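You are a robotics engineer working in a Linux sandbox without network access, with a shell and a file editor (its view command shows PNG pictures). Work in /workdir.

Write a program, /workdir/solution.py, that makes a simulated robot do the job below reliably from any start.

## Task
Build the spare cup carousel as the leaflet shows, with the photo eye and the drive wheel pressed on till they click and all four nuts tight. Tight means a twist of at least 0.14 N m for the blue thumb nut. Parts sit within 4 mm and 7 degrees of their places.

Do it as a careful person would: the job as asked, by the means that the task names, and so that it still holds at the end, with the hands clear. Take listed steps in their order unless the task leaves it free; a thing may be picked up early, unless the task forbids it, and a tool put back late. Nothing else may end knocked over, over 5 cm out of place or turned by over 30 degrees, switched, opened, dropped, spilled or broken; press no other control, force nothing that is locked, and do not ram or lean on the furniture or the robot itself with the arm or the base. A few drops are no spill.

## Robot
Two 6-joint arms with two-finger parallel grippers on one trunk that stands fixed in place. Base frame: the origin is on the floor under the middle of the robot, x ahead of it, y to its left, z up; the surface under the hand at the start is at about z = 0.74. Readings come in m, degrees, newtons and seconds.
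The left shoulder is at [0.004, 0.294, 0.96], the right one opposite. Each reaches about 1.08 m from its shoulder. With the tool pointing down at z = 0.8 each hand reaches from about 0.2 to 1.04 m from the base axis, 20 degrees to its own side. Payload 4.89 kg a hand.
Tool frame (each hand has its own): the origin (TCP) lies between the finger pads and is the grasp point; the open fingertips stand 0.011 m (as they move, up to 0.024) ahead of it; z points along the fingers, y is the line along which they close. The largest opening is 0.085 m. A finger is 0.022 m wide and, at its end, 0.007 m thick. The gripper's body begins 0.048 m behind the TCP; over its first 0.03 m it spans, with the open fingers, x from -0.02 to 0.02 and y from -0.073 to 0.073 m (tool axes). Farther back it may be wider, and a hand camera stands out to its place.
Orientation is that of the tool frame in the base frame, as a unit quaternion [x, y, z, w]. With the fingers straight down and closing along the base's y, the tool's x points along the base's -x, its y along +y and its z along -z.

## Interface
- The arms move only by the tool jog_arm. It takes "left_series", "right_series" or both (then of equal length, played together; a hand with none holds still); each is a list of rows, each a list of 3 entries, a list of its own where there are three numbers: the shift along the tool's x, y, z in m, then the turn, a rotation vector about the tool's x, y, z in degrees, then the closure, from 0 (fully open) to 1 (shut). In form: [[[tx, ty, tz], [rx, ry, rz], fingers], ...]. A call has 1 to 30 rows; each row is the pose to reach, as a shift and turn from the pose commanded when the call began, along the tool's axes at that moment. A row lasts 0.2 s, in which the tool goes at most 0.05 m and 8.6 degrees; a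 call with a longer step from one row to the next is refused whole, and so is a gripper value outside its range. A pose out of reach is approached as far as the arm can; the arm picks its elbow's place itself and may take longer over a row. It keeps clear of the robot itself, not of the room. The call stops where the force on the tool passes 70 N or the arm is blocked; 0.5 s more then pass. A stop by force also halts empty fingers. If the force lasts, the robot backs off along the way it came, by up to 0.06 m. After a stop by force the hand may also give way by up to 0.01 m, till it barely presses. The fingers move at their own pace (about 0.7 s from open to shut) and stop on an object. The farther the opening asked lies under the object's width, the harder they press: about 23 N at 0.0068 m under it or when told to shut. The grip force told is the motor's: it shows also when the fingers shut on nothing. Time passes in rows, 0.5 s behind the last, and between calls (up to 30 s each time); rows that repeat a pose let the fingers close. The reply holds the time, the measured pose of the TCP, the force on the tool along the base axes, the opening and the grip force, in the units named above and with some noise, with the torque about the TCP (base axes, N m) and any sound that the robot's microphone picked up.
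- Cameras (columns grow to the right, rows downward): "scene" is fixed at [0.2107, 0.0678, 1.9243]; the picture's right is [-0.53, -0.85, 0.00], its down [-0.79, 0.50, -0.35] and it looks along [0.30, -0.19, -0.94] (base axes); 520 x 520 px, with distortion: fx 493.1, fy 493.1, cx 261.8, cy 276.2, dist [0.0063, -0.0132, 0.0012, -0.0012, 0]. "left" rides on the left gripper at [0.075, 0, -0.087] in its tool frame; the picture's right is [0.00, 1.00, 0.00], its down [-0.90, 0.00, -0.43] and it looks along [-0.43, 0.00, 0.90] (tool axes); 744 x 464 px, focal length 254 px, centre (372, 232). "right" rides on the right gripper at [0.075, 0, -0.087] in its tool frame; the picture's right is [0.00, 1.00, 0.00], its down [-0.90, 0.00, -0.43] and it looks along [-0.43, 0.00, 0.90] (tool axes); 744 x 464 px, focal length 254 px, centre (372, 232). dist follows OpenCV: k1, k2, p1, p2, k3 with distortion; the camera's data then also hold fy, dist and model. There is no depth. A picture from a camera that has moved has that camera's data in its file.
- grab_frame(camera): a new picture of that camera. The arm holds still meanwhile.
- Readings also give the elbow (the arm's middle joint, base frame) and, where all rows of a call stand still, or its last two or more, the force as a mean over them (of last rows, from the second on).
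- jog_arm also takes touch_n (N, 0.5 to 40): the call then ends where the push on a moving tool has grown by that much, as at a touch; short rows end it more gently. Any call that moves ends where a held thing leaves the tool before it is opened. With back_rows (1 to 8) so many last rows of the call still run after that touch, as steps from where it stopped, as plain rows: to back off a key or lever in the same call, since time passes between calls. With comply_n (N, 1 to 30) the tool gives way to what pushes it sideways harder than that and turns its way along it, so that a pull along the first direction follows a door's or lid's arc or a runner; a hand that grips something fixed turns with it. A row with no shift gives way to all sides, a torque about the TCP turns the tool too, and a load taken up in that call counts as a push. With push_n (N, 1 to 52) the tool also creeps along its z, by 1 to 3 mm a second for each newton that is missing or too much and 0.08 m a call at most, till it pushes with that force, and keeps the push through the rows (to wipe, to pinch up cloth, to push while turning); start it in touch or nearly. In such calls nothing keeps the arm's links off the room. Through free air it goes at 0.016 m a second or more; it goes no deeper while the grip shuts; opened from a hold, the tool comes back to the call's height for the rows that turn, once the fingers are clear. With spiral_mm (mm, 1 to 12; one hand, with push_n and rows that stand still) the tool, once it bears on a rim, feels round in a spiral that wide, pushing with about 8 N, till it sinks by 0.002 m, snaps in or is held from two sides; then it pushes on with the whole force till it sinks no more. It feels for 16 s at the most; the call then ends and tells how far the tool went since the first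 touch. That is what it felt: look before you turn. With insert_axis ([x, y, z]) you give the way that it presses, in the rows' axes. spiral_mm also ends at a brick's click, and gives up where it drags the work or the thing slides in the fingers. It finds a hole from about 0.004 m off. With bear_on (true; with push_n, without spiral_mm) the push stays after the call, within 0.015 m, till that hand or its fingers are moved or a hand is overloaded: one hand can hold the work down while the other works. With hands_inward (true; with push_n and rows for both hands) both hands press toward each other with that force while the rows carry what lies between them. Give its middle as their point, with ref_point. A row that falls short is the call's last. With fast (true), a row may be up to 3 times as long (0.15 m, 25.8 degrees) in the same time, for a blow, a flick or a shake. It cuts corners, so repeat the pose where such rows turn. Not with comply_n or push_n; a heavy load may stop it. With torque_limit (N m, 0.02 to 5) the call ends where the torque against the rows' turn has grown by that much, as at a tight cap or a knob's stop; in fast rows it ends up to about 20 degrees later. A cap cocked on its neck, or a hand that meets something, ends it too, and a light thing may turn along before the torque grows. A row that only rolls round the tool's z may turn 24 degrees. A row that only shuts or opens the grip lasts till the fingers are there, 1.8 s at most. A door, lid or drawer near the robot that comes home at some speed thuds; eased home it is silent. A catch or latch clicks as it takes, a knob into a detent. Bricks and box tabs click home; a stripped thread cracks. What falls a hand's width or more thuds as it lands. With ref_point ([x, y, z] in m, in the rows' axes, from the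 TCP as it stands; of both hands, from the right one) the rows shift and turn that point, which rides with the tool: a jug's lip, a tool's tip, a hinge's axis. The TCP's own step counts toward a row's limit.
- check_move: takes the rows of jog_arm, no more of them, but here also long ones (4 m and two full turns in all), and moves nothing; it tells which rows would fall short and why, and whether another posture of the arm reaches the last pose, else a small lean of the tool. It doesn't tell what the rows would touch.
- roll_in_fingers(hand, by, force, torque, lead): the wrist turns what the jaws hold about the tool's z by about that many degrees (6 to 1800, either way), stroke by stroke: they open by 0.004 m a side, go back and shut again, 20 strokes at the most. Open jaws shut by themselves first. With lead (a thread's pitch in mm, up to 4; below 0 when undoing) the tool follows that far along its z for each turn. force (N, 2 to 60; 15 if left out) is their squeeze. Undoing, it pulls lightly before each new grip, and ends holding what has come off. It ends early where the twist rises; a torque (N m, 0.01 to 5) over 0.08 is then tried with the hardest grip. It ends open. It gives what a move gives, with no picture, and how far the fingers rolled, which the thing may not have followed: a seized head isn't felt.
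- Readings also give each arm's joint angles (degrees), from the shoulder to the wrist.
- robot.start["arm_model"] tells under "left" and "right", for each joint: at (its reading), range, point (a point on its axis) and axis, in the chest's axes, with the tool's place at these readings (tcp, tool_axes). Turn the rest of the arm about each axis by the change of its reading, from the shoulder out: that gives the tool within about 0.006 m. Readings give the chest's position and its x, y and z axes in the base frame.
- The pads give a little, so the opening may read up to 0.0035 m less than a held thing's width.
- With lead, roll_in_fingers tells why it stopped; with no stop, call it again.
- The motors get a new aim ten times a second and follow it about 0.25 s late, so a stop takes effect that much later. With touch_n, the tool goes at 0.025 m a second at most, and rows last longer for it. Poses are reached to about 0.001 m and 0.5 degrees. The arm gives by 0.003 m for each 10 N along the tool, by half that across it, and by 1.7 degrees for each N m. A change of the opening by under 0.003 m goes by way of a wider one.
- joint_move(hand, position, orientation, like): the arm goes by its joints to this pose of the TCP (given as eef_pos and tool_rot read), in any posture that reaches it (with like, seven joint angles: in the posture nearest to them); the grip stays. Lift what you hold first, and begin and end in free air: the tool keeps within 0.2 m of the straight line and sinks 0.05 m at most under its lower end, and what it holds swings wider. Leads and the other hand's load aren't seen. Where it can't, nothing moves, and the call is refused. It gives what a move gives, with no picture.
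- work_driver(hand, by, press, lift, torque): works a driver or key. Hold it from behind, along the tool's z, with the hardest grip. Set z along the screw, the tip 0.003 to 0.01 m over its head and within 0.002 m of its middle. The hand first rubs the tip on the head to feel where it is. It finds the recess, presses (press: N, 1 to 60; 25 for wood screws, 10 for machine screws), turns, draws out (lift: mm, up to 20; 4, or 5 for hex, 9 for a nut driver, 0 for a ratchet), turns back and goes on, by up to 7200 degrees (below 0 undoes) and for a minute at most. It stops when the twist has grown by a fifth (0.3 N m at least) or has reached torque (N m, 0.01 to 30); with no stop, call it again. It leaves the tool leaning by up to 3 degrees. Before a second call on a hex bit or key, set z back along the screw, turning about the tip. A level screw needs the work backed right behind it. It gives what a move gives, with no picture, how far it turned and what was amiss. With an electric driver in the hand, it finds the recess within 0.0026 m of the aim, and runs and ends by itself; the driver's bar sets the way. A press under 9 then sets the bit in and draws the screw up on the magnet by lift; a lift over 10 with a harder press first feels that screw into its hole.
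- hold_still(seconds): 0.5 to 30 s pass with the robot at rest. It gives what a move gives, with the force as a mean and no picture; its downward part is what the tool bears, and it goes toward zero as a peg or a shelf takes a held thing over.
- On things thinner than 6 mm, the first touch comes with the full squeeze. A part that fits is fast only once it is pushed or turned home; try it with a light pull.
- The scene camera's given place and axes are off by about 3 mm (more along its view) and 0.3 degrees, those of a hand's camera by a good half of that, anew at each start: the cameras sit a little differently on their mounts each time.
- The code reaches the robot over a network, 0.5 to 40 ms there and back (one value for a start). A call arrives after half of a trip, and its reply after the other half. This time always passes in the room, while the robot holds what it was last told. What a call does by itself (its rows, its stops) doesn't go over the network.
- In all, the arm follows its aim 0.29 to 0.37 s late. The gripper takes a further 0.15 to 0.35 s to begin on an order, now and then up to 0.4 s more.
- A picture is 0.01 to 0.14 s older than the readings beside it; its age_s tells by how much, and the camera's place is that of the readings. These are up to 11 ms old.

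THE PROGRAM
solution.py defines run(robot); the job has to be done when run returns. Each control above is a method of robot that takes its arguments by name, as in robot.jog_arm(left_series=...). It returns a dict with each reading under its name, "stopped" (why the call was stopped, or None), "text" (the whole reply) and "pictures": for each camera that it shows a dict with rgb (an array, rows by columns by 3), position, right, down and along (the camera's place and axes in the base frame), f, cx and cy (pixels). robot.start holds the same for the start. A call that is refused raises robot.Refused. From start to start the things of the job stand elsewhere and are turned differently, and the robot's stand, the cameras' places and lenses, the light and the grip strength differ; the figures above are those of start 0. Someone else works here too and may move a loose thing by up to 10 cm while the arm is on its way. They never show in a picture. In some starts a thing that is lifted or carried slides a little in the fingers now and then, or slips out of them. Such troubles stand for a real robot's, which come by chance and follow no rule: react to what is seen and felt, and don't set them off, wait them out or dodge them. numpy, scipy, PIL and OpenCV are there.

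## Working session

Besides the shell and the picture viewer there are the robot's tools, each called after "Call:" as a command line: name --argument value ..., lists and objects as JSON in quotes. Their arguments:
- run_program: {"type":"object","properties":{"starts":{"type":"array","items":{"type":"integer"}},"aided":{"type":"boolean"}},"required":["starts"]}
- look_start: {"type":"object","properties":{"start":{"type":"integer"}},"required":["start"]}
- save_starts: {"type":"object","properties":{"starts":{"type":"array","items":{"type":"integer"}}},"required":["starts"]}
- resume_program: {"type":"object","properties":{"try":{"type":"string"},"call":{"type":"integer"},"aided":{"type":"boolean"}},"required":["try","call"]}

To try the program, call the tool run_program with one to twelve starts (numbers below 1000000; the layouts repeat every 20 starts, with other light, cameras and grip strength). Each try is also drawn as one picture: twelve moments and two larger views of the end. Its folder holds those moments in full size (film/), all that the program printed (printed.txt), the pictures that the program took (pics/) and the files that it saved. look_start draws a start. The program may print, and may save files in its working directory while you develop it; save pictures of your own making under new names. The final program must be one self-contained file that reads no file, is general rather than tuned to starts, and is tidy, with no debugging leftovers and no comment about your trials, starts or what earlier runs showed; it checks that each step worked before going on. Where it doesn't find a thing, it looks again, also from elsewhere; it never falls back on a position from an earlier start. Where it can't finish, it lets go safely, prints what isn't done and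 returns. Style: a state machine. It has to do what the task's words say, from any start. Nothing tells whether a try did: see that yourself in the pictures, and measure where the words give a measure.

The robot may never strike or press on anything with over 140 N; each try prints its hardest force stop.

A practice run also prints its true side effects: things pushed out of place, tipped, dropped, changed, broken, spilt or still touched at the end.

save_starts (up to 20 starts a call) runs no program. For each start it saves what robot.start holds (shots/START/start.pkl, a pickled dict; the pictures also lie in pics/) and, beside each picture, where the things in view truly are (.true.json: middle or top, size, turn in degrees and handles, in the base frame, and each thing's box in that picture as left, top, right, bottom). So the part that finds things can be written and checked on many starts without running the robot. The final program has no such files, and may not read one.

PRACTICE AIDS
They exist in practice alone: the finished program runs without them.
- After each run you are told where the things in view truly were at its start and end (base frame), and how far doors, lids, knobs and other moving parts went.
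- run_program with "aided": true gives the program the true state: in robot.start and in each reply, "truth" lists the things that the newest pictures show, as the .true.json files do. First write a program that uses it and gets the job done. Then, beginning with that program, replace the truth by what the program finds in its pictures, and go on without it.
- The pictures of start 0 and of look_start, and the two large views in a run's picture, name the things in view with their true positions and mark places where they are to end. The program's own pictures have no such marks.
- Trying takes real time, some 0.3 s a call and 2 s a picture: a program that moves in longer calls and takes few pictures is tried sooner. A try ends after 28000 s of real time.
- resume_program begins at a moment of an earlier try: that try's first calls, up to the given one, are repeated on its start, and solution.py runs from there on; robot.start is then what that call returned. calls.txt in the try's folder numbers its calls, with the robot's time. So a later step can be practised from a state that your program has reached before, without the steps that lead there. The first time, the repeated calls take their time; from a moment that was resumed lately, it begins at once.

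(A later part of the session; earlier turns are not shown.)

```bash
cd /workdir; wc -l src/*.py; cat src/j_job.py
```

```text
   173 src/a_head.py
   260 src/b_view.py
    50 src/c_base.py
   314 src/d_parts.py
   358 src/e_find.py
   192 src/f_bench.py
   288 src/g_arm.py
    53 src/h_plan.py
   589 src/j_job.py
     5 src/z_run.py
  2282 total


# ---------------------------------------------------------------- the job

@dataclass(eq=False)
class Place:
    """Where a part goes, in the frame of the base or of the deck.

    entry is how far above that it first meets its mate, and push the force that takes it home.
    The fingers can follow it down to short above its seat.
    """
    kind: Kind
    pose: Pose
    entry: float = 0.0
    push: float = 0.0
    on_deck: bool = False
    short: float = 0.0

    @property
    def standoff(self):
        """How far above its seat the part is brought, and looked at."""
        return self.entry + (0.024 if self.kind is NUT else 0.008 if self.entry else 0.016)


MOTOR_SEAT = Pose.flat([*FRAME_AT, SEAT_Z], -90.0)
PLACES = (
    [Place(ROLLER, Pose.flat(socket + UP * SEAT_Z), SOCKET_Z - SEAT_Z, 10) for socket in SOCKETS]
    + [Place(BEARING, Pose.flat(UP * SHOULDER_Z), PIN_Z - SHOULDER_Z, 12),
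       Place(EYE, Pose.flat(UP * SPINDLE_Z), PIN_Z - SPINDLE_Z, 12),
       Place(MOTOR, MOTOR_SEAT, FRAME_Z - SEAT_Z, 12),
       Place(WHEEL, Pose.flat(MOTOR_SEAT @ [SHAFT_AT, 0, WHEEL_FOOT_H]), SHAFT_H - WHEEL_FOOT_H, 12),
       Place(DECK, Pose.flat(UP * DECK_FOOT_Z), SPINDLE_Z + EYE.height - DECK_FOOT_Z, 12),
       Place(RING, Pose.flat(UP * DECK_H), STUD_H - DECK_H, 6, True, BOSS_H - DECK_H - RING.gap)]
    + [Place(NUT, Pose.flat(stud + UP * (DECK_H + RING_H)), STUD_H - DECK_H - RING_H, 4, True) for stud in STUDS]
    + [Place(PANE, Pose.flat(SLOT_R * heading(angle) + UP * DECK_H, angle), RAIL_H - DECK_H, 6, True)
       for angle in (60.0, 0.0, -60.0)])

THREAD_PITCH = 1.0          # mm
NUT_TORQUE = 0.22           # N m; tight is 0.14
FINGER_LAG = 1.7            # degrees by which the deck stays behind the fingers that drag it
PANE_LEAN = 6.0             # degrees by which a pane leans while its first corner goes into the slot
PANE_SLIDE = (1.5, -2.0)    # degrees along the slot at which that corner goes in, and to which it is drawn
DECK_DRAG = -1.5            # degrees that the deck turns along with it

# Where a part is lowered onto the deck, one try after the other, as offsets in the axes of its measured seat.
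PECKS = np.vstack([np.zeros((2, 3)), 0.0009 * heading([0, 180, -90, 90]), 0.002 * heading([-45, 135, 45, -135])])
PANE_PECKS = 0.0009 * np.outer([0, 0, 1, -1, 2, -2, 1, -1, 3, -3], heading(-PANE_HALF_ARC))

# Where the hands look for the base from, and then over the bench, as offsets from the spindle.
STEPS_BACK = ((0.45, 0.20, 1.15), (0.65, 0.25, 1.15), (0.55, 0.45, 1.10))
SURVEY = {"right": ((0.0, -0.40), (0.17, -0.42)), "left": ((0.0, 0.33),)}
SEARCH = box_corners((-0.10, 0.08, 0.26), (-0.50, -0.32, -0.14, 0.14, 0.32, 0.50), (0.0,))

# What one place may take before the job is given up.
MOST_MISHAPS = 6
MOST_STEPS = 300


class Job:
    """The state machine.  Each state is a method that does one thing and gives the next state."""

    def __init__(self, robot):
        self.link = Link(robot)
        self.arms = [Arm(self.link, name) for name in HANDS]
        self.views = [arm.view_of(robot.start) for arm in self.arms]
        self.bench = None
        self.todo = list(PLACES)
        self.thing = None
        self.move = None
        self.goal = None
        self.lookouts = []
        self.tries = 0
        self.turns = 0
        self.mishaps = 0
        self.steps = 0

    def run(self, state):
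        while state:
            self.steps += 1
            try:
                state = state() if self.steps < MOST_STEPS else self.give_up()
            except Failure as failure:
                print(f"Mishap: {failure}")
                self.mishaps += 1
                state = self.recover if self.mishaps <= 2 * MOST_MISHAPS and self.bench else self.give_up

    # ------------------------------------------------------------ helpers

    @property
    def place(self):
        return self.todo[0]

    def seat(self, place):
        """The pose in which a part ends at the place, as the working arm measures it."""
        return (self.bench.deck.pose if place.on_deck else self.arm.base) @ place.pose

    def target(self):
        """The seat of the part in the hand, turned as it was planned."""
        return min(self.goal.kind.turns(self.seat(self.goal)), key=lambda pose: angle_between(pose, self.move.target))

    def tool_over_seat(self, height):
        return (self.target() @ self.arm.load.pose.inverse()).raised(height)

    def above_seat(self):
        return self.arm.held.pose.p[2] - self.target().p[2]

    def use(self, arm):
        """Gives the bench to one arm; the other one gets out of its way."""
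        for other in self.arms:
            if other is not arm and np.linalg.norm(other.tool.p - other.park.p) > 0.02:
                other.travel(other.park, self.bench)
        self.arm = arm

    def use_nearest(self, point):
        self.use(min(self.arms, key=lambda arm: apart(arm.linkage.root, point) - 0.12 * (arm is self.arm)))
        return self.arm

    def look(self, large=()):
        """Takes a picture with the working hand; gives it and the loose parts seen in it."""
        arm, view = self.arm, self.arm.take_picture()
        view.balance(bench_gains(view, self.bench.base, arm.gains))
        arm.gains = view.gains
        return view, self.bench.note(view, arm.held, large)

    def look_down_at(self, point, large, yaw=0.0):
        arm = self.arm
        arm.set_opening(FULL_OPENING)
        tool = tool_pose(point, bearing_of(point - arm.linkage.root) + yaw, -10.0)
        arm.travel(arm.vantage(tool, self.bench), self.bench)
        return self.look(large)[0]

    def sees(self, thing):
        """Takes a picture; tells whether it shows the thing, whose place on the map is then renewed."""
        thing.blur = 1.0
        view, seen = self.look()
        if thing.kind.colour:
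            return thing in seen
        sighting = refit(view, thing)
        if sighting:
            thing.adopt(sighting)
        return bool(sighting) or thing in self.bench.note(view, large=(thing.kind,))

    def track_deck(self, view):
        """Measures the fitted deck in a picture, leaving out what the panes and the held part cover."""
        covers = [thing for thing in self.bench.fitted if thing.kind is PANE] + [self.arm.held]
        free = view.free
        view.free = free & ~view.hull_mask(*(view.project(thing.corners(0.001)) for thing in covers if thing))
        sighting = fit_deck(view, self.bench.deck.pose, 15.0, self.bench.count_fitted(NUT))
        view.free = free
        if sighting:
            self.bench.turn_deck(sighting.pose)
        return sighting is not None

    def deck_play(self):
        """How far the deck may be off its proper turn before it is turned back."""
        return 0.3 * self.turns + (0.9 if not self.todo else 2.0 if self.place.kind is PANE else 8.0)

    def search_round(self, point):
        """Lines up the spots to look from, beginning over the point."""
        spots = sorted(self.bench.base @ SEARCH, key=lambda spot: apart(spot, point))
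        self.lookouts = [at_height(spot, 0.93) for spot in [point] + spots]

    def plan(self, thing, goal):
        arms = sorted(self.arms, key=lambda arm: arm is not self.arm)
        if (thing.lean or thing.askew) and goal.entry:
            return None
        target = self.seat(goal).raised(1.3 * goal.short)
        return plan_move(self.bench, arms, thing, target, TILTS[:1] if goal.on_deck and goal.kind is NUT else TILTS)

    def stopovers(self, thing):
        """Places to set a thing down at, each with the place that it is to go on to."""
        kind, local = thing.kind, self.arm.base.inverse()
        pairs = [(stop, self.place) for stop in self.todo[:0:-1] if kind is PANE]
        spots = [spot for spot in self.bench.free_spots(thing)
                 if any(arm.linkage.solve(tool_pose(spot))[0] > 0.03 for arm in self.arms)]
        for lean in (thing.lean,) if thing.askew else {0: (0.0,), 90: (0.0, 90.0), 180: (90.0,)}[thing.lean]:
            for spot in spots[:10] + spots[10:100:6]:
                onward = Place(kind, local @ Pose(spot)) if lean else self.place
                pairs += [(Place(kind, local @ kind.resting(spot, yaw, lean)), onward)
                          for yaw in np.arange(0.0, 360.0 if lean else kind.period or 1.0, 90.0)]
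        return pairs

    # ------------------------------------------------------------ getting to know the bench

    def locate(self):
        """Finds the base and the leaflet."""
        base, score = spot_base(self.views)
        if score < 0.7:
            return self.step_back
        base, _ = fit_flat(self.views, base_outline, base, True, least=15)
        for arm, view in zip(cycle(self.arms), self.views):
            arm.gains = bench_gains(view, base, bench_gains(view, base, None))
            view.balance(arm.gains)
        leaflet, score = spot_leaflet(self.views, base)
        if score < 0.3:
            return self.step_back
        self.bench = Bench(base, leaflet)
        return self.survey

    def step_back(self):
        """Takes pictures from elsewhere, high over the bench."""
        taken = len(self.views) // len(self.arms) - 1
        if taken == len(STEPS_BACK):
            raise Failure("the base or the leaflet is not to be seen")
        for arm in self.arms:
            arm.move(tool_pose(np.array(STEPS_BACK[taken]) * [1, np.sign(arm.park.p[1]), 1]))
            self.views.append(arm.take_picture())
        return self.locate

    def survey(self):
        """Each hand looks over its side of the bench, and then at the base to true its camera."""
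        bench, views = self.bench, list(self.views)
        for arm in self.arms[::-1]:
            self.use(arm)
            views += [self.look_down_at(bench.base @ [*offset, 1.0], LARGE_KINDS) for offset in SURVEY[arm.name]]
            views += self.calibrate()
        bench.base = self.arm.base
        bench.leaflet = spot_leaflet(views, bench.base)[0] or bench.leaflet
        bench.loose = [thing for thing in bench.loose if thing.kind in LARGE_KINDS]
        for view in views:
            bench.note(view)
        self.search_round(bench.base @ [0.22, -0.45, 0.0])
        return self.choose

    def calibrate(self):
        """Measures the base and the mount of the working hand's camera; gives the pictures."""
        arm, base, views = self.arm, self.bench.base, []
        outward = Pose.flat(base.p, bearing_of(base.p - arm.linkage.root))
        for yaw, offset in ((-100.0, (-0.03, 0.045, 0.90)), (0.0, (0.02, 0.0, 0.95)), (100.0, (-0.03, -0.045, 0.90))):
            arm.travel(arm.within_reach(outward @ tool_pose(offset, yaw)), self.bench)
            views.append(arm.take_picture())
        mount, measured, share = fit_mount(views, base)
        if share < 0.7:
            raise Failure(f"the {arm.name} camera doesn't show the base clearly")
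        arm.mount, arm.base = mount, measured
        for view in views:
            view.balance(bench_gains(view, base, arm.gains))
        return views

    def search(self):
        """Looks over the bench from the next spot."""
        spot = self.lookouts.pop(0)
        self.use_nearest(spot)
        large = [kind for kind in self.bench.missing() if kind in LARGE_KINDS]
        self.look_down_at(spot + UP * 0.07 * (PANE in large), large, (0.0, 90.0, -90.0)[self.mishaps // 2 % 3])
        return self.choose

    # ------------------------------------------------------------ fetching a part

    def choose(self):
        """Picks the next part and the way to take it."""
        bench, self.thing, self.tries = self.bench, None, 0
        if self.mishaps > MOST_MISHAPS:
            return self.give_up
        if bench.deck and abs(wrap(bench.deck.pose.yaw - bench.base.yaw)) > self.deck_play():
            return self.turn_deck
        if not self.todo:
            return self.finish
        if bench.missing() and self.lookouts:
            return self.search
        bench.note_rack()
        things, seat = bench.all_of(self.place.kind), self.seat(self.place)
        if not things:
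            raise Failure(f"no {self.place.kind.name} is to be seen")
        self.thing = next((thing for thing in things if thing.doubtful), None)
        if self.thing:
            return self.inspect
        self.lookouts = []
        things.sort(key=lambda thing: apart(thing.pose.p, seat.p))
        things = [thing for thing in things if thing.lean or thing.askew or thing.pose.p[2] > PLATE_Z] or things
        options = [(move, thing) for thing in things for move in [self.plan(thing, self.place)] if move]
        if options:
            self.move, self.thing = min(options, key=lambda one: one[0].cost + 8 * apart(one[1].pose.p, seat.p))
            self.goal = self.place
            return self.approach
        for thing in things:
            for stop, onward in self.stopovers(thing):
                move = self.plan(thing, stop)
                if move and self.plan(Thing(stop.kind, self.seat(stop)), onward):
                    self.move, self.thing, self.goal = move, thing, stop
                    return self.approach
        if self.place.kind in LARGE_KINDS:
            raise Failure(f"no hand can get at the {self.place.kind.name}")
        self.thing = things[0]
        return self.draw_out

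    def draw_out(self):
        """Draws a small part that the fingers have no room for into the open."""
        thing, bench = self.thing, self.bench
        arm, obstacles = self.use_nearest(thing.middle), bench.obstacles(without=thing)
        obstacles = obstacles[obstacles[:, 2] > thing.foot[2] + 0.003]
        steps = np.linspace(0, 0.024, 17)[:, None]

        def room(way):
            return sum(bench.clearance(np.array([[*spot, 0, 0]]), obstacles) for spot in thing.foot + steps[::8] * way)

        way = max(heading(np.arange(0.0, 360.0, 20.0)), key=room)
        outward = bearing_of(thing.middle - arm.linkage.root)
        yaw = outward + wrap(bearing_of(way) - outward, 180.0)
        arm.stroke([tool_pose(thing.top + step * way, yaw) for step in steps], 4, bench)
        self.mishaps += 1
        return self.recover

    def inspect(self):
        """Looks at a part that may have tumbled from three sides, to tell how it lies."""
        thing, foot, views = self.thing, self.thing.foot, []
        arm = self.use_nearest(foot)
        arm.set_opening(thing.kind.width + 0.018)
        height = 0.068 + 0.6 * thing.kind.radius * (thing.kind in LARGE_KINDS)
        for yaw in bearing_of(foot - arm.linkage.root) + np.array([-110.0, 0.0, 110.0]):
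            arm.travel(arm.vantage(tool_pose(foot + UP * height, yaw), self.bench), self.bench)
            views.append(self.look()[0])
            foot = thing.foot if apart(thing.foot, foot) < 0.03 else foot
        sighting = self.bench.judge(views, thing, foot)
        if not sighting:
            raise Failure(f"it doesn't show how the {thing.kind.name} lies")
        thing.adopt(sighting)
        for twin in self.bench.all_of(thing.kind):
            if twin is not thing and apart(twin.middle, thing.middle) < 0.012:
                self.bench.loose.remove(twin)
        return self.choose

    def approach(self):
        """Goes over the part and looks at it; plans anew if it isn't where it was thought to be."""
        thing, kind, arm = self.thing, self.thing.kind, self.move.arm
        self.use(arm)
        arm.set_opening(kind.opening(self.move.grip))
        hover = (self.move.source @ self.move.grip).raised(kind.hover)
        if tool_tilt(hover) > 30:
            hover = arm.vantage(tool_pose(thing.middle + UP * 0.07, tool_yaw(hover)), self.bench)
        arm.travel(hover, self.bench)
        expected, outward = thing.middle, bearing_of(thing.middle - arm.linkage.root)
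        if not self.sees(thing):
            if thing not in self.bench.loose:
                return self.choose
            yaw = outward + np.clip(wrap(bearing_of(self.bench.base.p - expected) - outward), -140, 140)
            arm.travel(arm.vantage(tool_pose(thing.top + UP * 0.07, yaw), self.bench), self.bench)
            if not self.sees(thing):
                raise Failure(f"the {kind.name} is no longer where it was")
        if thing.doubtful:
            return self.inspect
        planned, self.move = self.move, self.plan(thing, self.goal)
        if not self.move:
            return self.choose
        turned = angle_between(planned.source @ planned.grip, self.move.source @ self.move.grip)
        self.tries += 1
        steady = self.move.arm is arm and apart(thing.middle, expected) < 0.012 and (turned < 35 or self.tries > 1)
        return self.grasp if steady else self.approach

    def grasp(self):
        arm, thing, kind = self.arm, self.thing, self.thing.kind
        goal = self.move.source @ self.move.grip
        over = goal.raised(kind.height - kind.gap + 0.005 if thing.lean == 0 else kind.hover)
        if angle_between(arm.tool, goal) > 10:
            arm.travel(goal.raised(kind.hover), self.bench)
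        arm.move(over, 0.01)
        arm.settle(over, 0.002)
        if arm.move(goal, 0.005, touch_n=5) and arm.tool.p[2] > goal.p[2] + 0.002:
            raise Failure(f"the fingers met something at the {kind.name}")
        arm.settle(goal, 0.0015)
        load = Thing(kind, arm.tool.inverse() @ self.move.source)
        load.pose.p[1] = self.move.grip.inverse().p[1]
        arm.set_opening(0.0)
        if not arm.grips(load):
            raise Failure(f"the fingers didn't close on the {kind.name}")
        self.bench.loose.remove(thing)
        arm.load, self.tries = load, 0
        return self.catch if kind is NUT and apart(thing.pose.p, self.seat(self.place).p) < 0.003 else self.carry

    # ------------------------------------------------------------ putting it in

    def carry(self):
        self.arm.travel(self.tool_over_seat(self.goal.standoff), self.bench)
        return self.aim if self.goal.entry else self.set_down

    def set_down(self):
        self.arm.move(self.tool_over_seat(-0.004), 0.003, touch_n=3)
        return self.release

    def aim(self):
        """Measures the held part, and the deck if it goes there, in one picture."""
        arm = self.arm
        view, _ = self.look()
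        pose, share = fit_held(view, arm.load)
        if share > 0.35:
            arm.load.pose = pose
        if self.goal.on_deck and not self.track_deck(view) and self.tries:
            raise Failure("the deck doesn't show")
        return self.dip if self.goal.kind is PANE else self.lower

    def dip(self):
        """Dips one corner of the pane into its slot, draws it against the post and lets the rest follow."""
        arm, entry, deck = self.arm, self.goal.entry, self.bench.deck.pose
        seat = self.target() @ Pose(PANE_PECKS[self.tries])

        def tool(height, slide, lean=PANE_LEAN):
            pane = seat.swung(PANE_AXIS, turn("z", slide)).swung(PANE_CORNER, turn("x", lean))
            return (pane @ arm.load.pose.inverse()).raised(height)

        start, end = PANE_SLIDE
        arm.settle(tool(entry + 0.004, start), 0.0008)
        if arm.move(tool(entry - 0.007, start), 0.0015, touch_n=2.5):
            return self.try_again
        arm.play([tool(entry - 0.007, slide) for slide in np.linspace(start, end, 5)[1:]])
        self.bench.turn_deck(Pose.flat(deck.p, deck.yaw + DECK_DRAG))
        arm.play([tool(height, end) for height in np.linspace(entry - 0.007, 0.005, 4)[1:]]
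                 + [tool(np.interp(lean, [0, PANE_LEAN], [-0.001, 0.005]), end, lean)
                    for lean in np.linspace(PANE_LEAN, 0, 9)[1:]], touch_n=7)
        return self.insert

    def lower(self):
        """Lowers the part toward its seat till it touches."""
        arm, goal = self.arm, self.goal
        shift = self.target().R @ PECKS[self.tries * goal.on_deck]
        arm.settle(self.tool_over_seat(goal.entry + 0.003).shifted(shift), 0.0008)
        self.link.clicked = False
        step = 0.001 if goal.kind is NUT else 0.003
        arm.move(self.tool_over_seat(goal.short - 0.003).shifted(shift), step, touch_n=4)
        return self.catch if goal.kind is NUT else self.insert

    def try_again(self):
        """Lifts the part off the rim that it stopped on."""
        goal = self.goal
        self.tries += 1
        if self.tries >= (len(PECKS) if goal.on_deck else 3):
            raise Failure(f"the {goal.kind.name} doesn't go in")
        self.arm.move(self.tool_over_seat(goal.standoff), 0.005)
        return self.aim

    def insert(self):
        """Pushes the part home.  The deck turns freely, so feeling round on it is left for the later tries."""
        arm, goal = self.arm, self.goal
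        spiral = 3 * (goal.kind is RING and self.tries > 2) if goal.on_deck else 3 + 2 * self.tries
        if self.above_seat() > goal.short + 0.002:
            arm.push_down(goal.push, spiral)
        if self.above_seat() > (goal.short + goal.entry) / (3 if goal.kind is PANE else 2):
            return self.try_again
        if goal.kind in (EYE, WHEEL) and not self.link.clicked:
            arm.push_down(goal.push)
        return self.release

    def catch(self):
        """Starts the nut on its thread, and pulls lightly to feel whether it has caught."""
        arm = self.arm
        nut, swing = arm.held.pose, min(120.0, arm.linkage.solve(arm.tool)[1] + ROLL_LIMIT - 5)
        arm.play([Pose(nut.p, turn("z", -angle) @ nut.R) @ arm.load.pose.inverse()
                  for angle in np.linspace(0, swing, 18)], push_n=self.goal.push)
        started = arm.tool
        arm.move(started.raised(0.0035), 0.0005, touch_n=self.goal.push + 3)
        if arm.tool.p[2] - started.p[2] > 0.0012:
            return self.try_again
        arm.move(Pose(arm.tool.p + UP * 0.0003 * arm.force[2], arm.tool.R))
        return self.screw

    def screw(self):
        """Runs the nut down and tightens it."""
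        arm, rolled, turns = self.arm, 0.0, self.above_seat() * 1000 / THREAD_PITCH
        arm.load = None
        while rolled < 360 * (turns + 4):
            reply = self.link.call("roll_in_fingers", hand=arm.name, by=720, force=15,
                                   torque=NUT_TORQUE, lead=THREAD_PITCH)
            rolled += reply["fingers rolled"]
            if reply["stopped"]:
                break
        arm.closure = 1 - arm.opening / FULL_OPENING
        if "twist" not in (reply["stopped"] or "") or rolled < 360 * (turns - 3):
            raise Failure("the nut didn't come tight on its stud")
        return self.release

    def release(self):
        arm, kind = self.arm, self.goal.kind
        arm.load, self.tries = None, 0
        self.thing = Thing(kind, self.target(), 1.0, doubtful=kind in self.bench.upset and kind in SMALL_KINDS)
        (self.bench.fitted if self.goal is self.place else self.bench.loose).append(self.thing)
        arm.set_opening(kind.opening(self.move.grip))
        arm.move(arm.tool.raised(kind.hover), 0.01)
        return self.check if self.goal is self.place else self.choose

    def check(self):
        """Looks whether the part sits in its place."""
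        thing, kind = self.thing, self.thing.kind
        view, _ = self.look()
        if self.bench.deck:
            self.track_deck(view)
        expected = self.arm.base @ self.place.pose if kind is DECK else thing.pose
        pose, share = fit_flat([view], kind.outline, thing.pose, kind.period > 0, least=5)
        aligned = kind is DECK or angle_between(pose, expected) < 5
        sits = share > 0.35 and apart(pose.p, expected.p) < 0.003 and aligned
        unfelt = not self.tries and (kind is MOTOR or (kind in (EYE, WHEEL) and not self.link.clicked))
        if kind is NUT or (sits and not unfelt and not thing.askew):
            self.todo.pop(0)
            self.turns = self.mishaps = self.steps = 0
            return self.choose
        if self.tries < 2:
            return self.press
        self.bench.fitted.remove(thing)
        raise Failure(f"the {kind.name} doesn't sit in its place")

    def press(self):
        """Presses on the part with the shut fingertips, and feels whether it stands proud."""
        arm, kind, start = self.arm, self.thing.kind, self.arm.tool
        self.tries += 1
        tool = tool_pose(self.thing.top + UP * tip_reach(0.0), tool_yaw(start) + (0.0 if kind.period else 30.0))
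        arm.travel(tool.raised(self.place.entry + 0.005), self.bench)
        arm.set_opening(0.0)
        if arm.move(tool.raised(-0.003), 0.003, touch_n=4):
            arm.push_down(25 if kind in (EYE, WHEEL) else 8)
        self.thing.askew = arm.tool.p[2] > tool.p[2] + 0.0025
        arm.move(tool.raised(self.place.entry + 0.005), 0.01)
        arm.set_opening(kind.opening(self.move.grip))
        arm.travel(start, self.bench)
        return self.check

    def turn_deck(self):
        """Drags the deck back to its proper turn with the shut fingertips."""
        arm, deck = self.arm, self.bench.deck.pose
        swing = wrap(self.bench.base.yaw - deck.yaw)
        self.turns += 1
        yaws = deck.yaw + np.linspace(0, swing + np.sign(swing) * FINGER_LAG, int(abs(swing)) + 5)
        arm.stroke([Pose.flat(deck.p, yaw) @ tool_pose([-0.09, 0.0, DECK_H]) for yaw in yaws], 6, self.bench)
        arm.set_opening(FULL_OPENING)
        self.bench.turn_deck(Pose.flat(deck.p, deck.yaw + swing))
        if not self.track_deck(self.look()[0]):
            raise Failure("the deck doesn't show")
        return self.choose

    # ------------------------------------------------------------ mishaps and the end

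    def recover(self):
        """Puts back a part that is still held; else frees the hand and looks round."""
        arm = self.arm
        if not all(one.base for one in self.arms):
            return self.survey
        if self.thing:
            self.bench.upset.add(self.thing.kind)
        if arm.load and arm.grips(arm.load):
            return self.put_back
        arm.load = None
        if self.thing and self.move and arm.opening > 0.002:
            arm.set_opening(max(arm.opening, self.thing.kind.opening(self.move.grip)))
        arm.move(arm.within_reach(arm.tool.raised(0.04)), 0.01)
        if self.thing in self.bench.loose:
            self.bench.loose.remove(self.thing)
        self.search_round(arm.tool.p)
        at_stud = self.goal in self.todo and self.goal.kind is NUT and apart(arm.tool.p, self.target().p) < 0.01
        return self.look_at_stud if at_stud else self.choose

    def look_at_stud(self):
        """Takes hold of the nut again if it has stayed on its stud."""
        self.arm.set_opening(NUT.opening(self.move.grip))
        view, _ = self.look()
        self.track_deck(view)
        guess = likeliest([view], nut_outline, [self.target().raised(height) for height in np.arange(0, 0.008, 0.0005)])
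        pose, share = fit_flat([view], nut_outline, guess, reaches=(2, 1.5), least=5)
        if share < 0.55 or apart(pose.p, guess.p) > 0.002:
            return self.choose
        self.thing, self.move = Thing(NUT, guess), self.move._replace(source=guess)
        self.bench.loose = [thing for thing in self.bench.loose if apart(thing.middle, guess.p) > 0.018] + [self.thing]
        return self.grasp

    def put_back(self):
        """Sets the held part down on the bench, where it came from if it can, to be gripped anew."""
        arm, held, source = self.arm, self.arm.held, self.move.source
        poses = [source] if source.p[2] < BENCH_Z + 0.002 or source.lean > 45 else []
        poses += [held.kind.resting(spot, held.pose.yaw) for spot in self.bench.free_spots(held)[:40]]
        for pose in poses:
            if grip_cost(self.bench, self.bench.obstacles(), arm, held.kind, pose, arm.load.pose.inverse()) < np.inf:
                self.goal = Place(held.kind, arm.base.inverse() @ pose)
                self.move = self.move._replace(target=pose)
                return self.carry
        raise Failure(f"there is no room to set the {held.kind.name} down")

    def finish(self):
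        for arm in self.arms:
            arm.travel(arm.park, self.bench)
        print("The carousel is built.")

    def give_up(self):
        """Sets down what is held, takes the hand away and tells what is left to do."""
        arm = self.arm
        with suppress(Failure):
            if arm.load:
                arm.move(arm.tool.raised(BENCH_Z - arm.held.pose.p[2]), 0.004, touch_n=3)
        arm.load = None
        with suppress(Failure):
            arm.set_opening(min(arm.opening + 0.015, FULL_OPENING))
            arm.move(arm.within_reach(arm.tool.raised(0.08)), 0.01)
        print("Not done:", ", ".join(place.kind.name for place in self.todo) or "the deck's last turn")
```

```bash
cd /workdir; cat src/f_bench.py
```

```text
# ---------------------------------------------------------------- the bench

FIXTURES = np.vstack([
    round_shape(PLATE_R, PLATE_Z), columns(SOCKETS, SOCKET_R, SOCKET_Z),
    columns(box_corners((-0.012, 0.012), FRAME_AT[1] + np.array([-0.024, 0, 0.024]), (0,)), 0.013, FRAME_Z),
    round_shape(0.014, SHOULDER_Z), round_shape(0.0097, SPINDLE_Z), round_shape(0.0045, PIN_Z),
    round_shape(5.0, BENCH_Z), columns(box_corners((0,), (-5.66, 5.66), (0,)), 5.0, BENCH_Z + 0.08)])
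RACK_SLOT = np.vstack([columns(PANE_LINE[::2], 0.02, 0.0), columns(PANE_LINE[3:-3], 0.008, RACK_WALL_Z - RACK_Z)])


class Bench:
    """What is known of the bench and of the parts on it."""

    def __init__(self, base, leaflet):
        self.base = base
        self.leaflet = leaflet
        self.rack = np.zeros((0, 4))
        self.loose = []
        self.fitted = []
        self.upset = set()

    @property
    def deck(self):
        """The deck, once it is fitted."""
        return next((thing for thing in self.fitted if thing.kind is DECK), None)

    def all_of(self, kind):
        return [thing for thing in self.loose if thing.kind is kind]

    def count_fitted(self, kind):
        return sum(thing.kind is kind for thing in self.fitted)

    def missing(self):
        """The kinds of which a part is neither fitted nor on the map."""
        return [kind for kind in SMALL_KINDS + LARGE_KINDS
                if len(self.all_of(kind)) + self.count_fitted(kind) < kind.count]

    def obstacles(self, without=None):
        things = [thing.columns() for thing in self.loose + self.fitted if thing is not without]
        return np.vstack([moved(FIXTURES, self.base), self.rack] + things)

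    def clearance(self, bodies, obstacles):
        """The least distance of bodies (x, y, z, round radius, flat radius) from the obstacles."""
        level = np.linalg.norm(bodies[:, None, :2] - obstacles[:, :2], axis=2) - obstacles[:, 3] - bodies[:, 4:]
        above = bodies[:, 2:3] - obstacles[:, 2]
        gaps = np.hypot(np.maximum(level, 0), np.maximum(above, 0)) + np.minimum(np.maximum(level, above), 0)
        behind, across, along = (self.leaflet.inverse() @ bodies[:, :3]).T
        outside = np.maximum([-behind, np.abs(across) - LEAFLET_HALF_W, along - LEAFLET_LENGTH], 0)
        leaflet = np.linalg.norm(outside, axis=0) - bodies[:, 4] - 0.008
        return float((np.minimum(gaps.min(1), leaflet) - bodies[:, 3]).min())

    def lift_needed(self, bodies, obstacles, beside, beneath):
        """How far the bodies must be raised to keep these distances from what is beside and beneath them."""
        radii = bodies[:, 3:4]
        level = np.hypot(bodies[:, :1] - obstacles[:, 0], bodies[:, 1:2] - obstacles[:, 1])
        level = np.maximum(level - obstacles[:, 3] - bodies[:, 4:] - beside, 0)
        lifts = obstacles[:, 2] + beneath + np.sqrt(np.maximum(radii ** 2 - level ** 2, 0)) - bodies[:, 2:3]
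        behind, across, along = (self.leaflet.inverse() @ bodies[:, :3]).T
        reach = bodies[:, 3] + bodies[:, 4] + beside + 0.006
        over_leaflet = np.minimum((behind + reach) / -self.leaflet.R[2, 0],
                                  (LEAFLET_LENGTH + reach - along) / self.leaflet.R[2, 2])
        return float(max(lifts[level <= radii].max(),
                         over_leaflet[np.abs(across) < LEAFLET_HALF_W + reach].max(initial=-np.inf)))

    def inset(self, point):
        """How far a point lies within the edges of the bench."""
        local = self.base.inverse() @ point
        return min(min(value - low, high - value) for value, (low, high) in zip(local, BENCH_SPAN))

    def floor_seen(self, view, pixel, height):
        """The height of the surface under a thing whose point so high over its foot shows at the pixel."""
        discs = [(thing.pose.p + UP * top, radius) for kind, top, radius in
                 ((RING, RING_H, RING_R[1]), (DECK, DECK_H, DECK_R))
                 for thing in self.loose + self.fitted if thing.kind is kind]
        for centre, radius in discs + [(self.base.p + UP * PLATE_Z, PLATE_R)]:
            if apart(view.ground(pixel, centre[2] + height), centre) < radius:
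                return centre[2]
        point = view.ground(pixel, BENCH_Z + height)
        near, far = self.leaflet.inverse() @ np.array([view.camera.p, point])
        if near[0] < 0 < far[0] and abs(np.interp(0, [near[0], far[0]], [near[1], far[1]])) < LEAFLET_HALF_W:
            return None
        return BENCH_Z if self.inset(point) > 0 else None

    def spot_large(self, view, kind):
        sheet = box_corners((0,), (-LEAFLET_HALF_W - 0.01, LEAFLET_HALF_W + 0.01), (-0.01, LEAFLET_LENGTH + 0.01))
        blanks = [self.leaflet @ sheet] + [thing.corners(0.01) for thing in self.fitted if kind is PANE]
        blank = view.hull_mask(*map(view.project, blanks))
        if kind is PANE:
            return spot_panes(view, self.base, blank)
        thing = spot_deck(view, self.base) if kind is DECK else spot_ring(view, self.base)
        if kind in self.upset:
            thing = thing or spot_fallen(view, self.base, kind, blank)
            return [replace(thing, doubtful=True)] if thing and self.inset(thing.pose.p) > 0 else []
        return [thing] if thing else []

    def loose_masks(self, view, held=None):
        """The colour masks of a picture, without the parts that are fitted or held."""
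        masks = colour_masks(view)
        for thing in self.fitted + [held]:
            if thing and thing.kind.colour:
                masks[thing.kind.colour] &= ~view.hull_mask(view.project(thing.corners(0.003)))
        return masks

    def credible(self, sighting, held):
        """A piece of a larger part of the same colour is no part, and a mere patch counts only for a lost one."""
        kind, distances = sighting.kind, {thing: apart(thing.middle, sighting.middle) for thing in self.loose}
        if any(thing.kind.colour == kind.colour and thing.kind.radius > max(kind.radius, distance)
               for thing, distance in distances.items()):
            return False
        if sighting.askew and not any(thing.askew and distances[thing] < 0.03 for thing in self.all_of(kind)):
            return not held and kind in self.missing()
        return True

    def note(self, view, held=None, large=()):
        """Takes in the loose parts that a picture shows, all small ones and the large ones asked for."""
        sightings = [thing for thing in spot_small(view, self.loose_masks(view, held), self.floor_seen, self.upset)
                     if self.credible(thing, held)]
        for kind in large:
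            sightings += self.spot_large(view, kind)
        sightings.sort(key=lambda thing: thing.share)
        seen = [self.merge(view, thing) for thing in sightings if self.count_fitted(thing.kind) < thing.kind.count]
        for kind in {thing.kind for thing in seen}:
            fresh = [thing for thing in seen if thing.kind is kind]
            unseen = [thing for thing in self.all_of(kind) if thing not in seen]
            unseen.sort(key=lambda old: (not view.lookup(view.free, old.pose.p)[1],
                                         min(apart(old.pose.p, new.pose.p) for new in fresh)))
            known = len(self.all_of(kind)) + self.count_fitted(kind) + (held is not None and held.kind is kind)
            for thing in unseen[:max(known - kind.count, 0)]:
                self.loose.remove(thing)
        return seen

    def merge(self, view, sighting):
        """Puts a sighting on the map and gives the map's entry for it."""
        kind = sighting.kind
        for thing in self.all_of(kind):
            distance = apart(thing.middle, sighting.middle)
            if thing.askew and not thing.doubtful and distance < 0.03:
                return thing
            if sighting.doubtful and not thing.doubtful and distance < 0.018:
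                unchanged = fit_small([view], kind, [thing.pose])
                if distance < 0.008 or (unchanged and unchanged.share > min(sighting.share - 0.1, 0.6)):
                    sighting = unchanged or thing
            if distance < 0.018 or kind.count == 1:
                better = sighting.share > thing.share if kind is PANE else sighting.blur < 1.3 * thing.blur
                if better or (distance > 8 * sighting.blur and kind is not PANE):
                    thing.adopt(sighting)
                return thing
        self.loose.append(sighting)
        return sighting

    def judge(self, views, thing, foot):
        """How a part lies near this point, by pictures from several sides; None if they don't show it."""
        kind = thing.kind
        if kind in LARGE_KINDS:
            return fit_fallen(views, kind, foot) or refit(views[-1], thing)
        rough = fit_askew(views, [self.loose_masks(view)[kind.colour] for view in views], kind, foot)
        sighting = fit_tumbled(views, kind, foot)
        if rough and not sighting:
            sighting = fit_tumbled(views, kind, at_height(rough.middle, foot[2]))
        if sighting and kind not in TUMBLERS:
            obstacles = self.obstacles(without=thing)
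            bodies = Thing(kind, Pose(at_height(sighting.pose.p, BENCH_Z), sighting.pose.R)).bodies()
            if self.clearance(bodies, obstacles[obstacles[:, 2] > BENCH_Z + 0.003]) < 0.003:
                sighting = None
        return sighting or rough

    def note_rack(self):
        """Puts the rack on the map, by the panes that stand in it."""
        panes = [pane for pane in self.all_of(PANE) if pane.pose.p[2] < RACK_WALL_Z]
        if len(panes) * len(RACK_SLOT) > len(self.rack):
            self.rack = np.vstack([moved(RACK_SLOT, pane.pose) for pane in panes])

    def turn_deck(self, pose):
        """Gives the fitted deck this pose, and moves what it carries along with it."""
        deck = self.deck
        change = pose @ deck.pose.inverse()
        for thing in self.loose + self.fitted:
            if thing.pose.p[2] > deck.pose.p[2] + DECK_H / 2 and thing.kind is not EYE:
                thing.pose = change @ thing.pose
        deck.pose = pose

    def free_spots(self, thing):
        """Spots on the bench with room for a thing and the hand, those near the base first."""
        margin = thing.kind.radius + 0.03
        xs, ys = (np.arange(low + margin, high - margin, 0.03) for low, high in BENCH_SPAN)
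        obstacles = self.obstacles(without=thing)
        obstacles = obstacles[obstacles[:, 2] > BENCH_Z + 0.003]
        spots = [spot for spot in self.base @ box_corners(xs, ys, (BENCH_Z,))
                 if self.clearance(np.array([[*spot, 0.0, margin], [*(spot + UP * 0.12), 0.0, 0.1]]), obstacles) > 0]
        return sorted(spots, key=lambda spot: apart(spot, self.base.p) + apart(spot, thing.pose.p))
```

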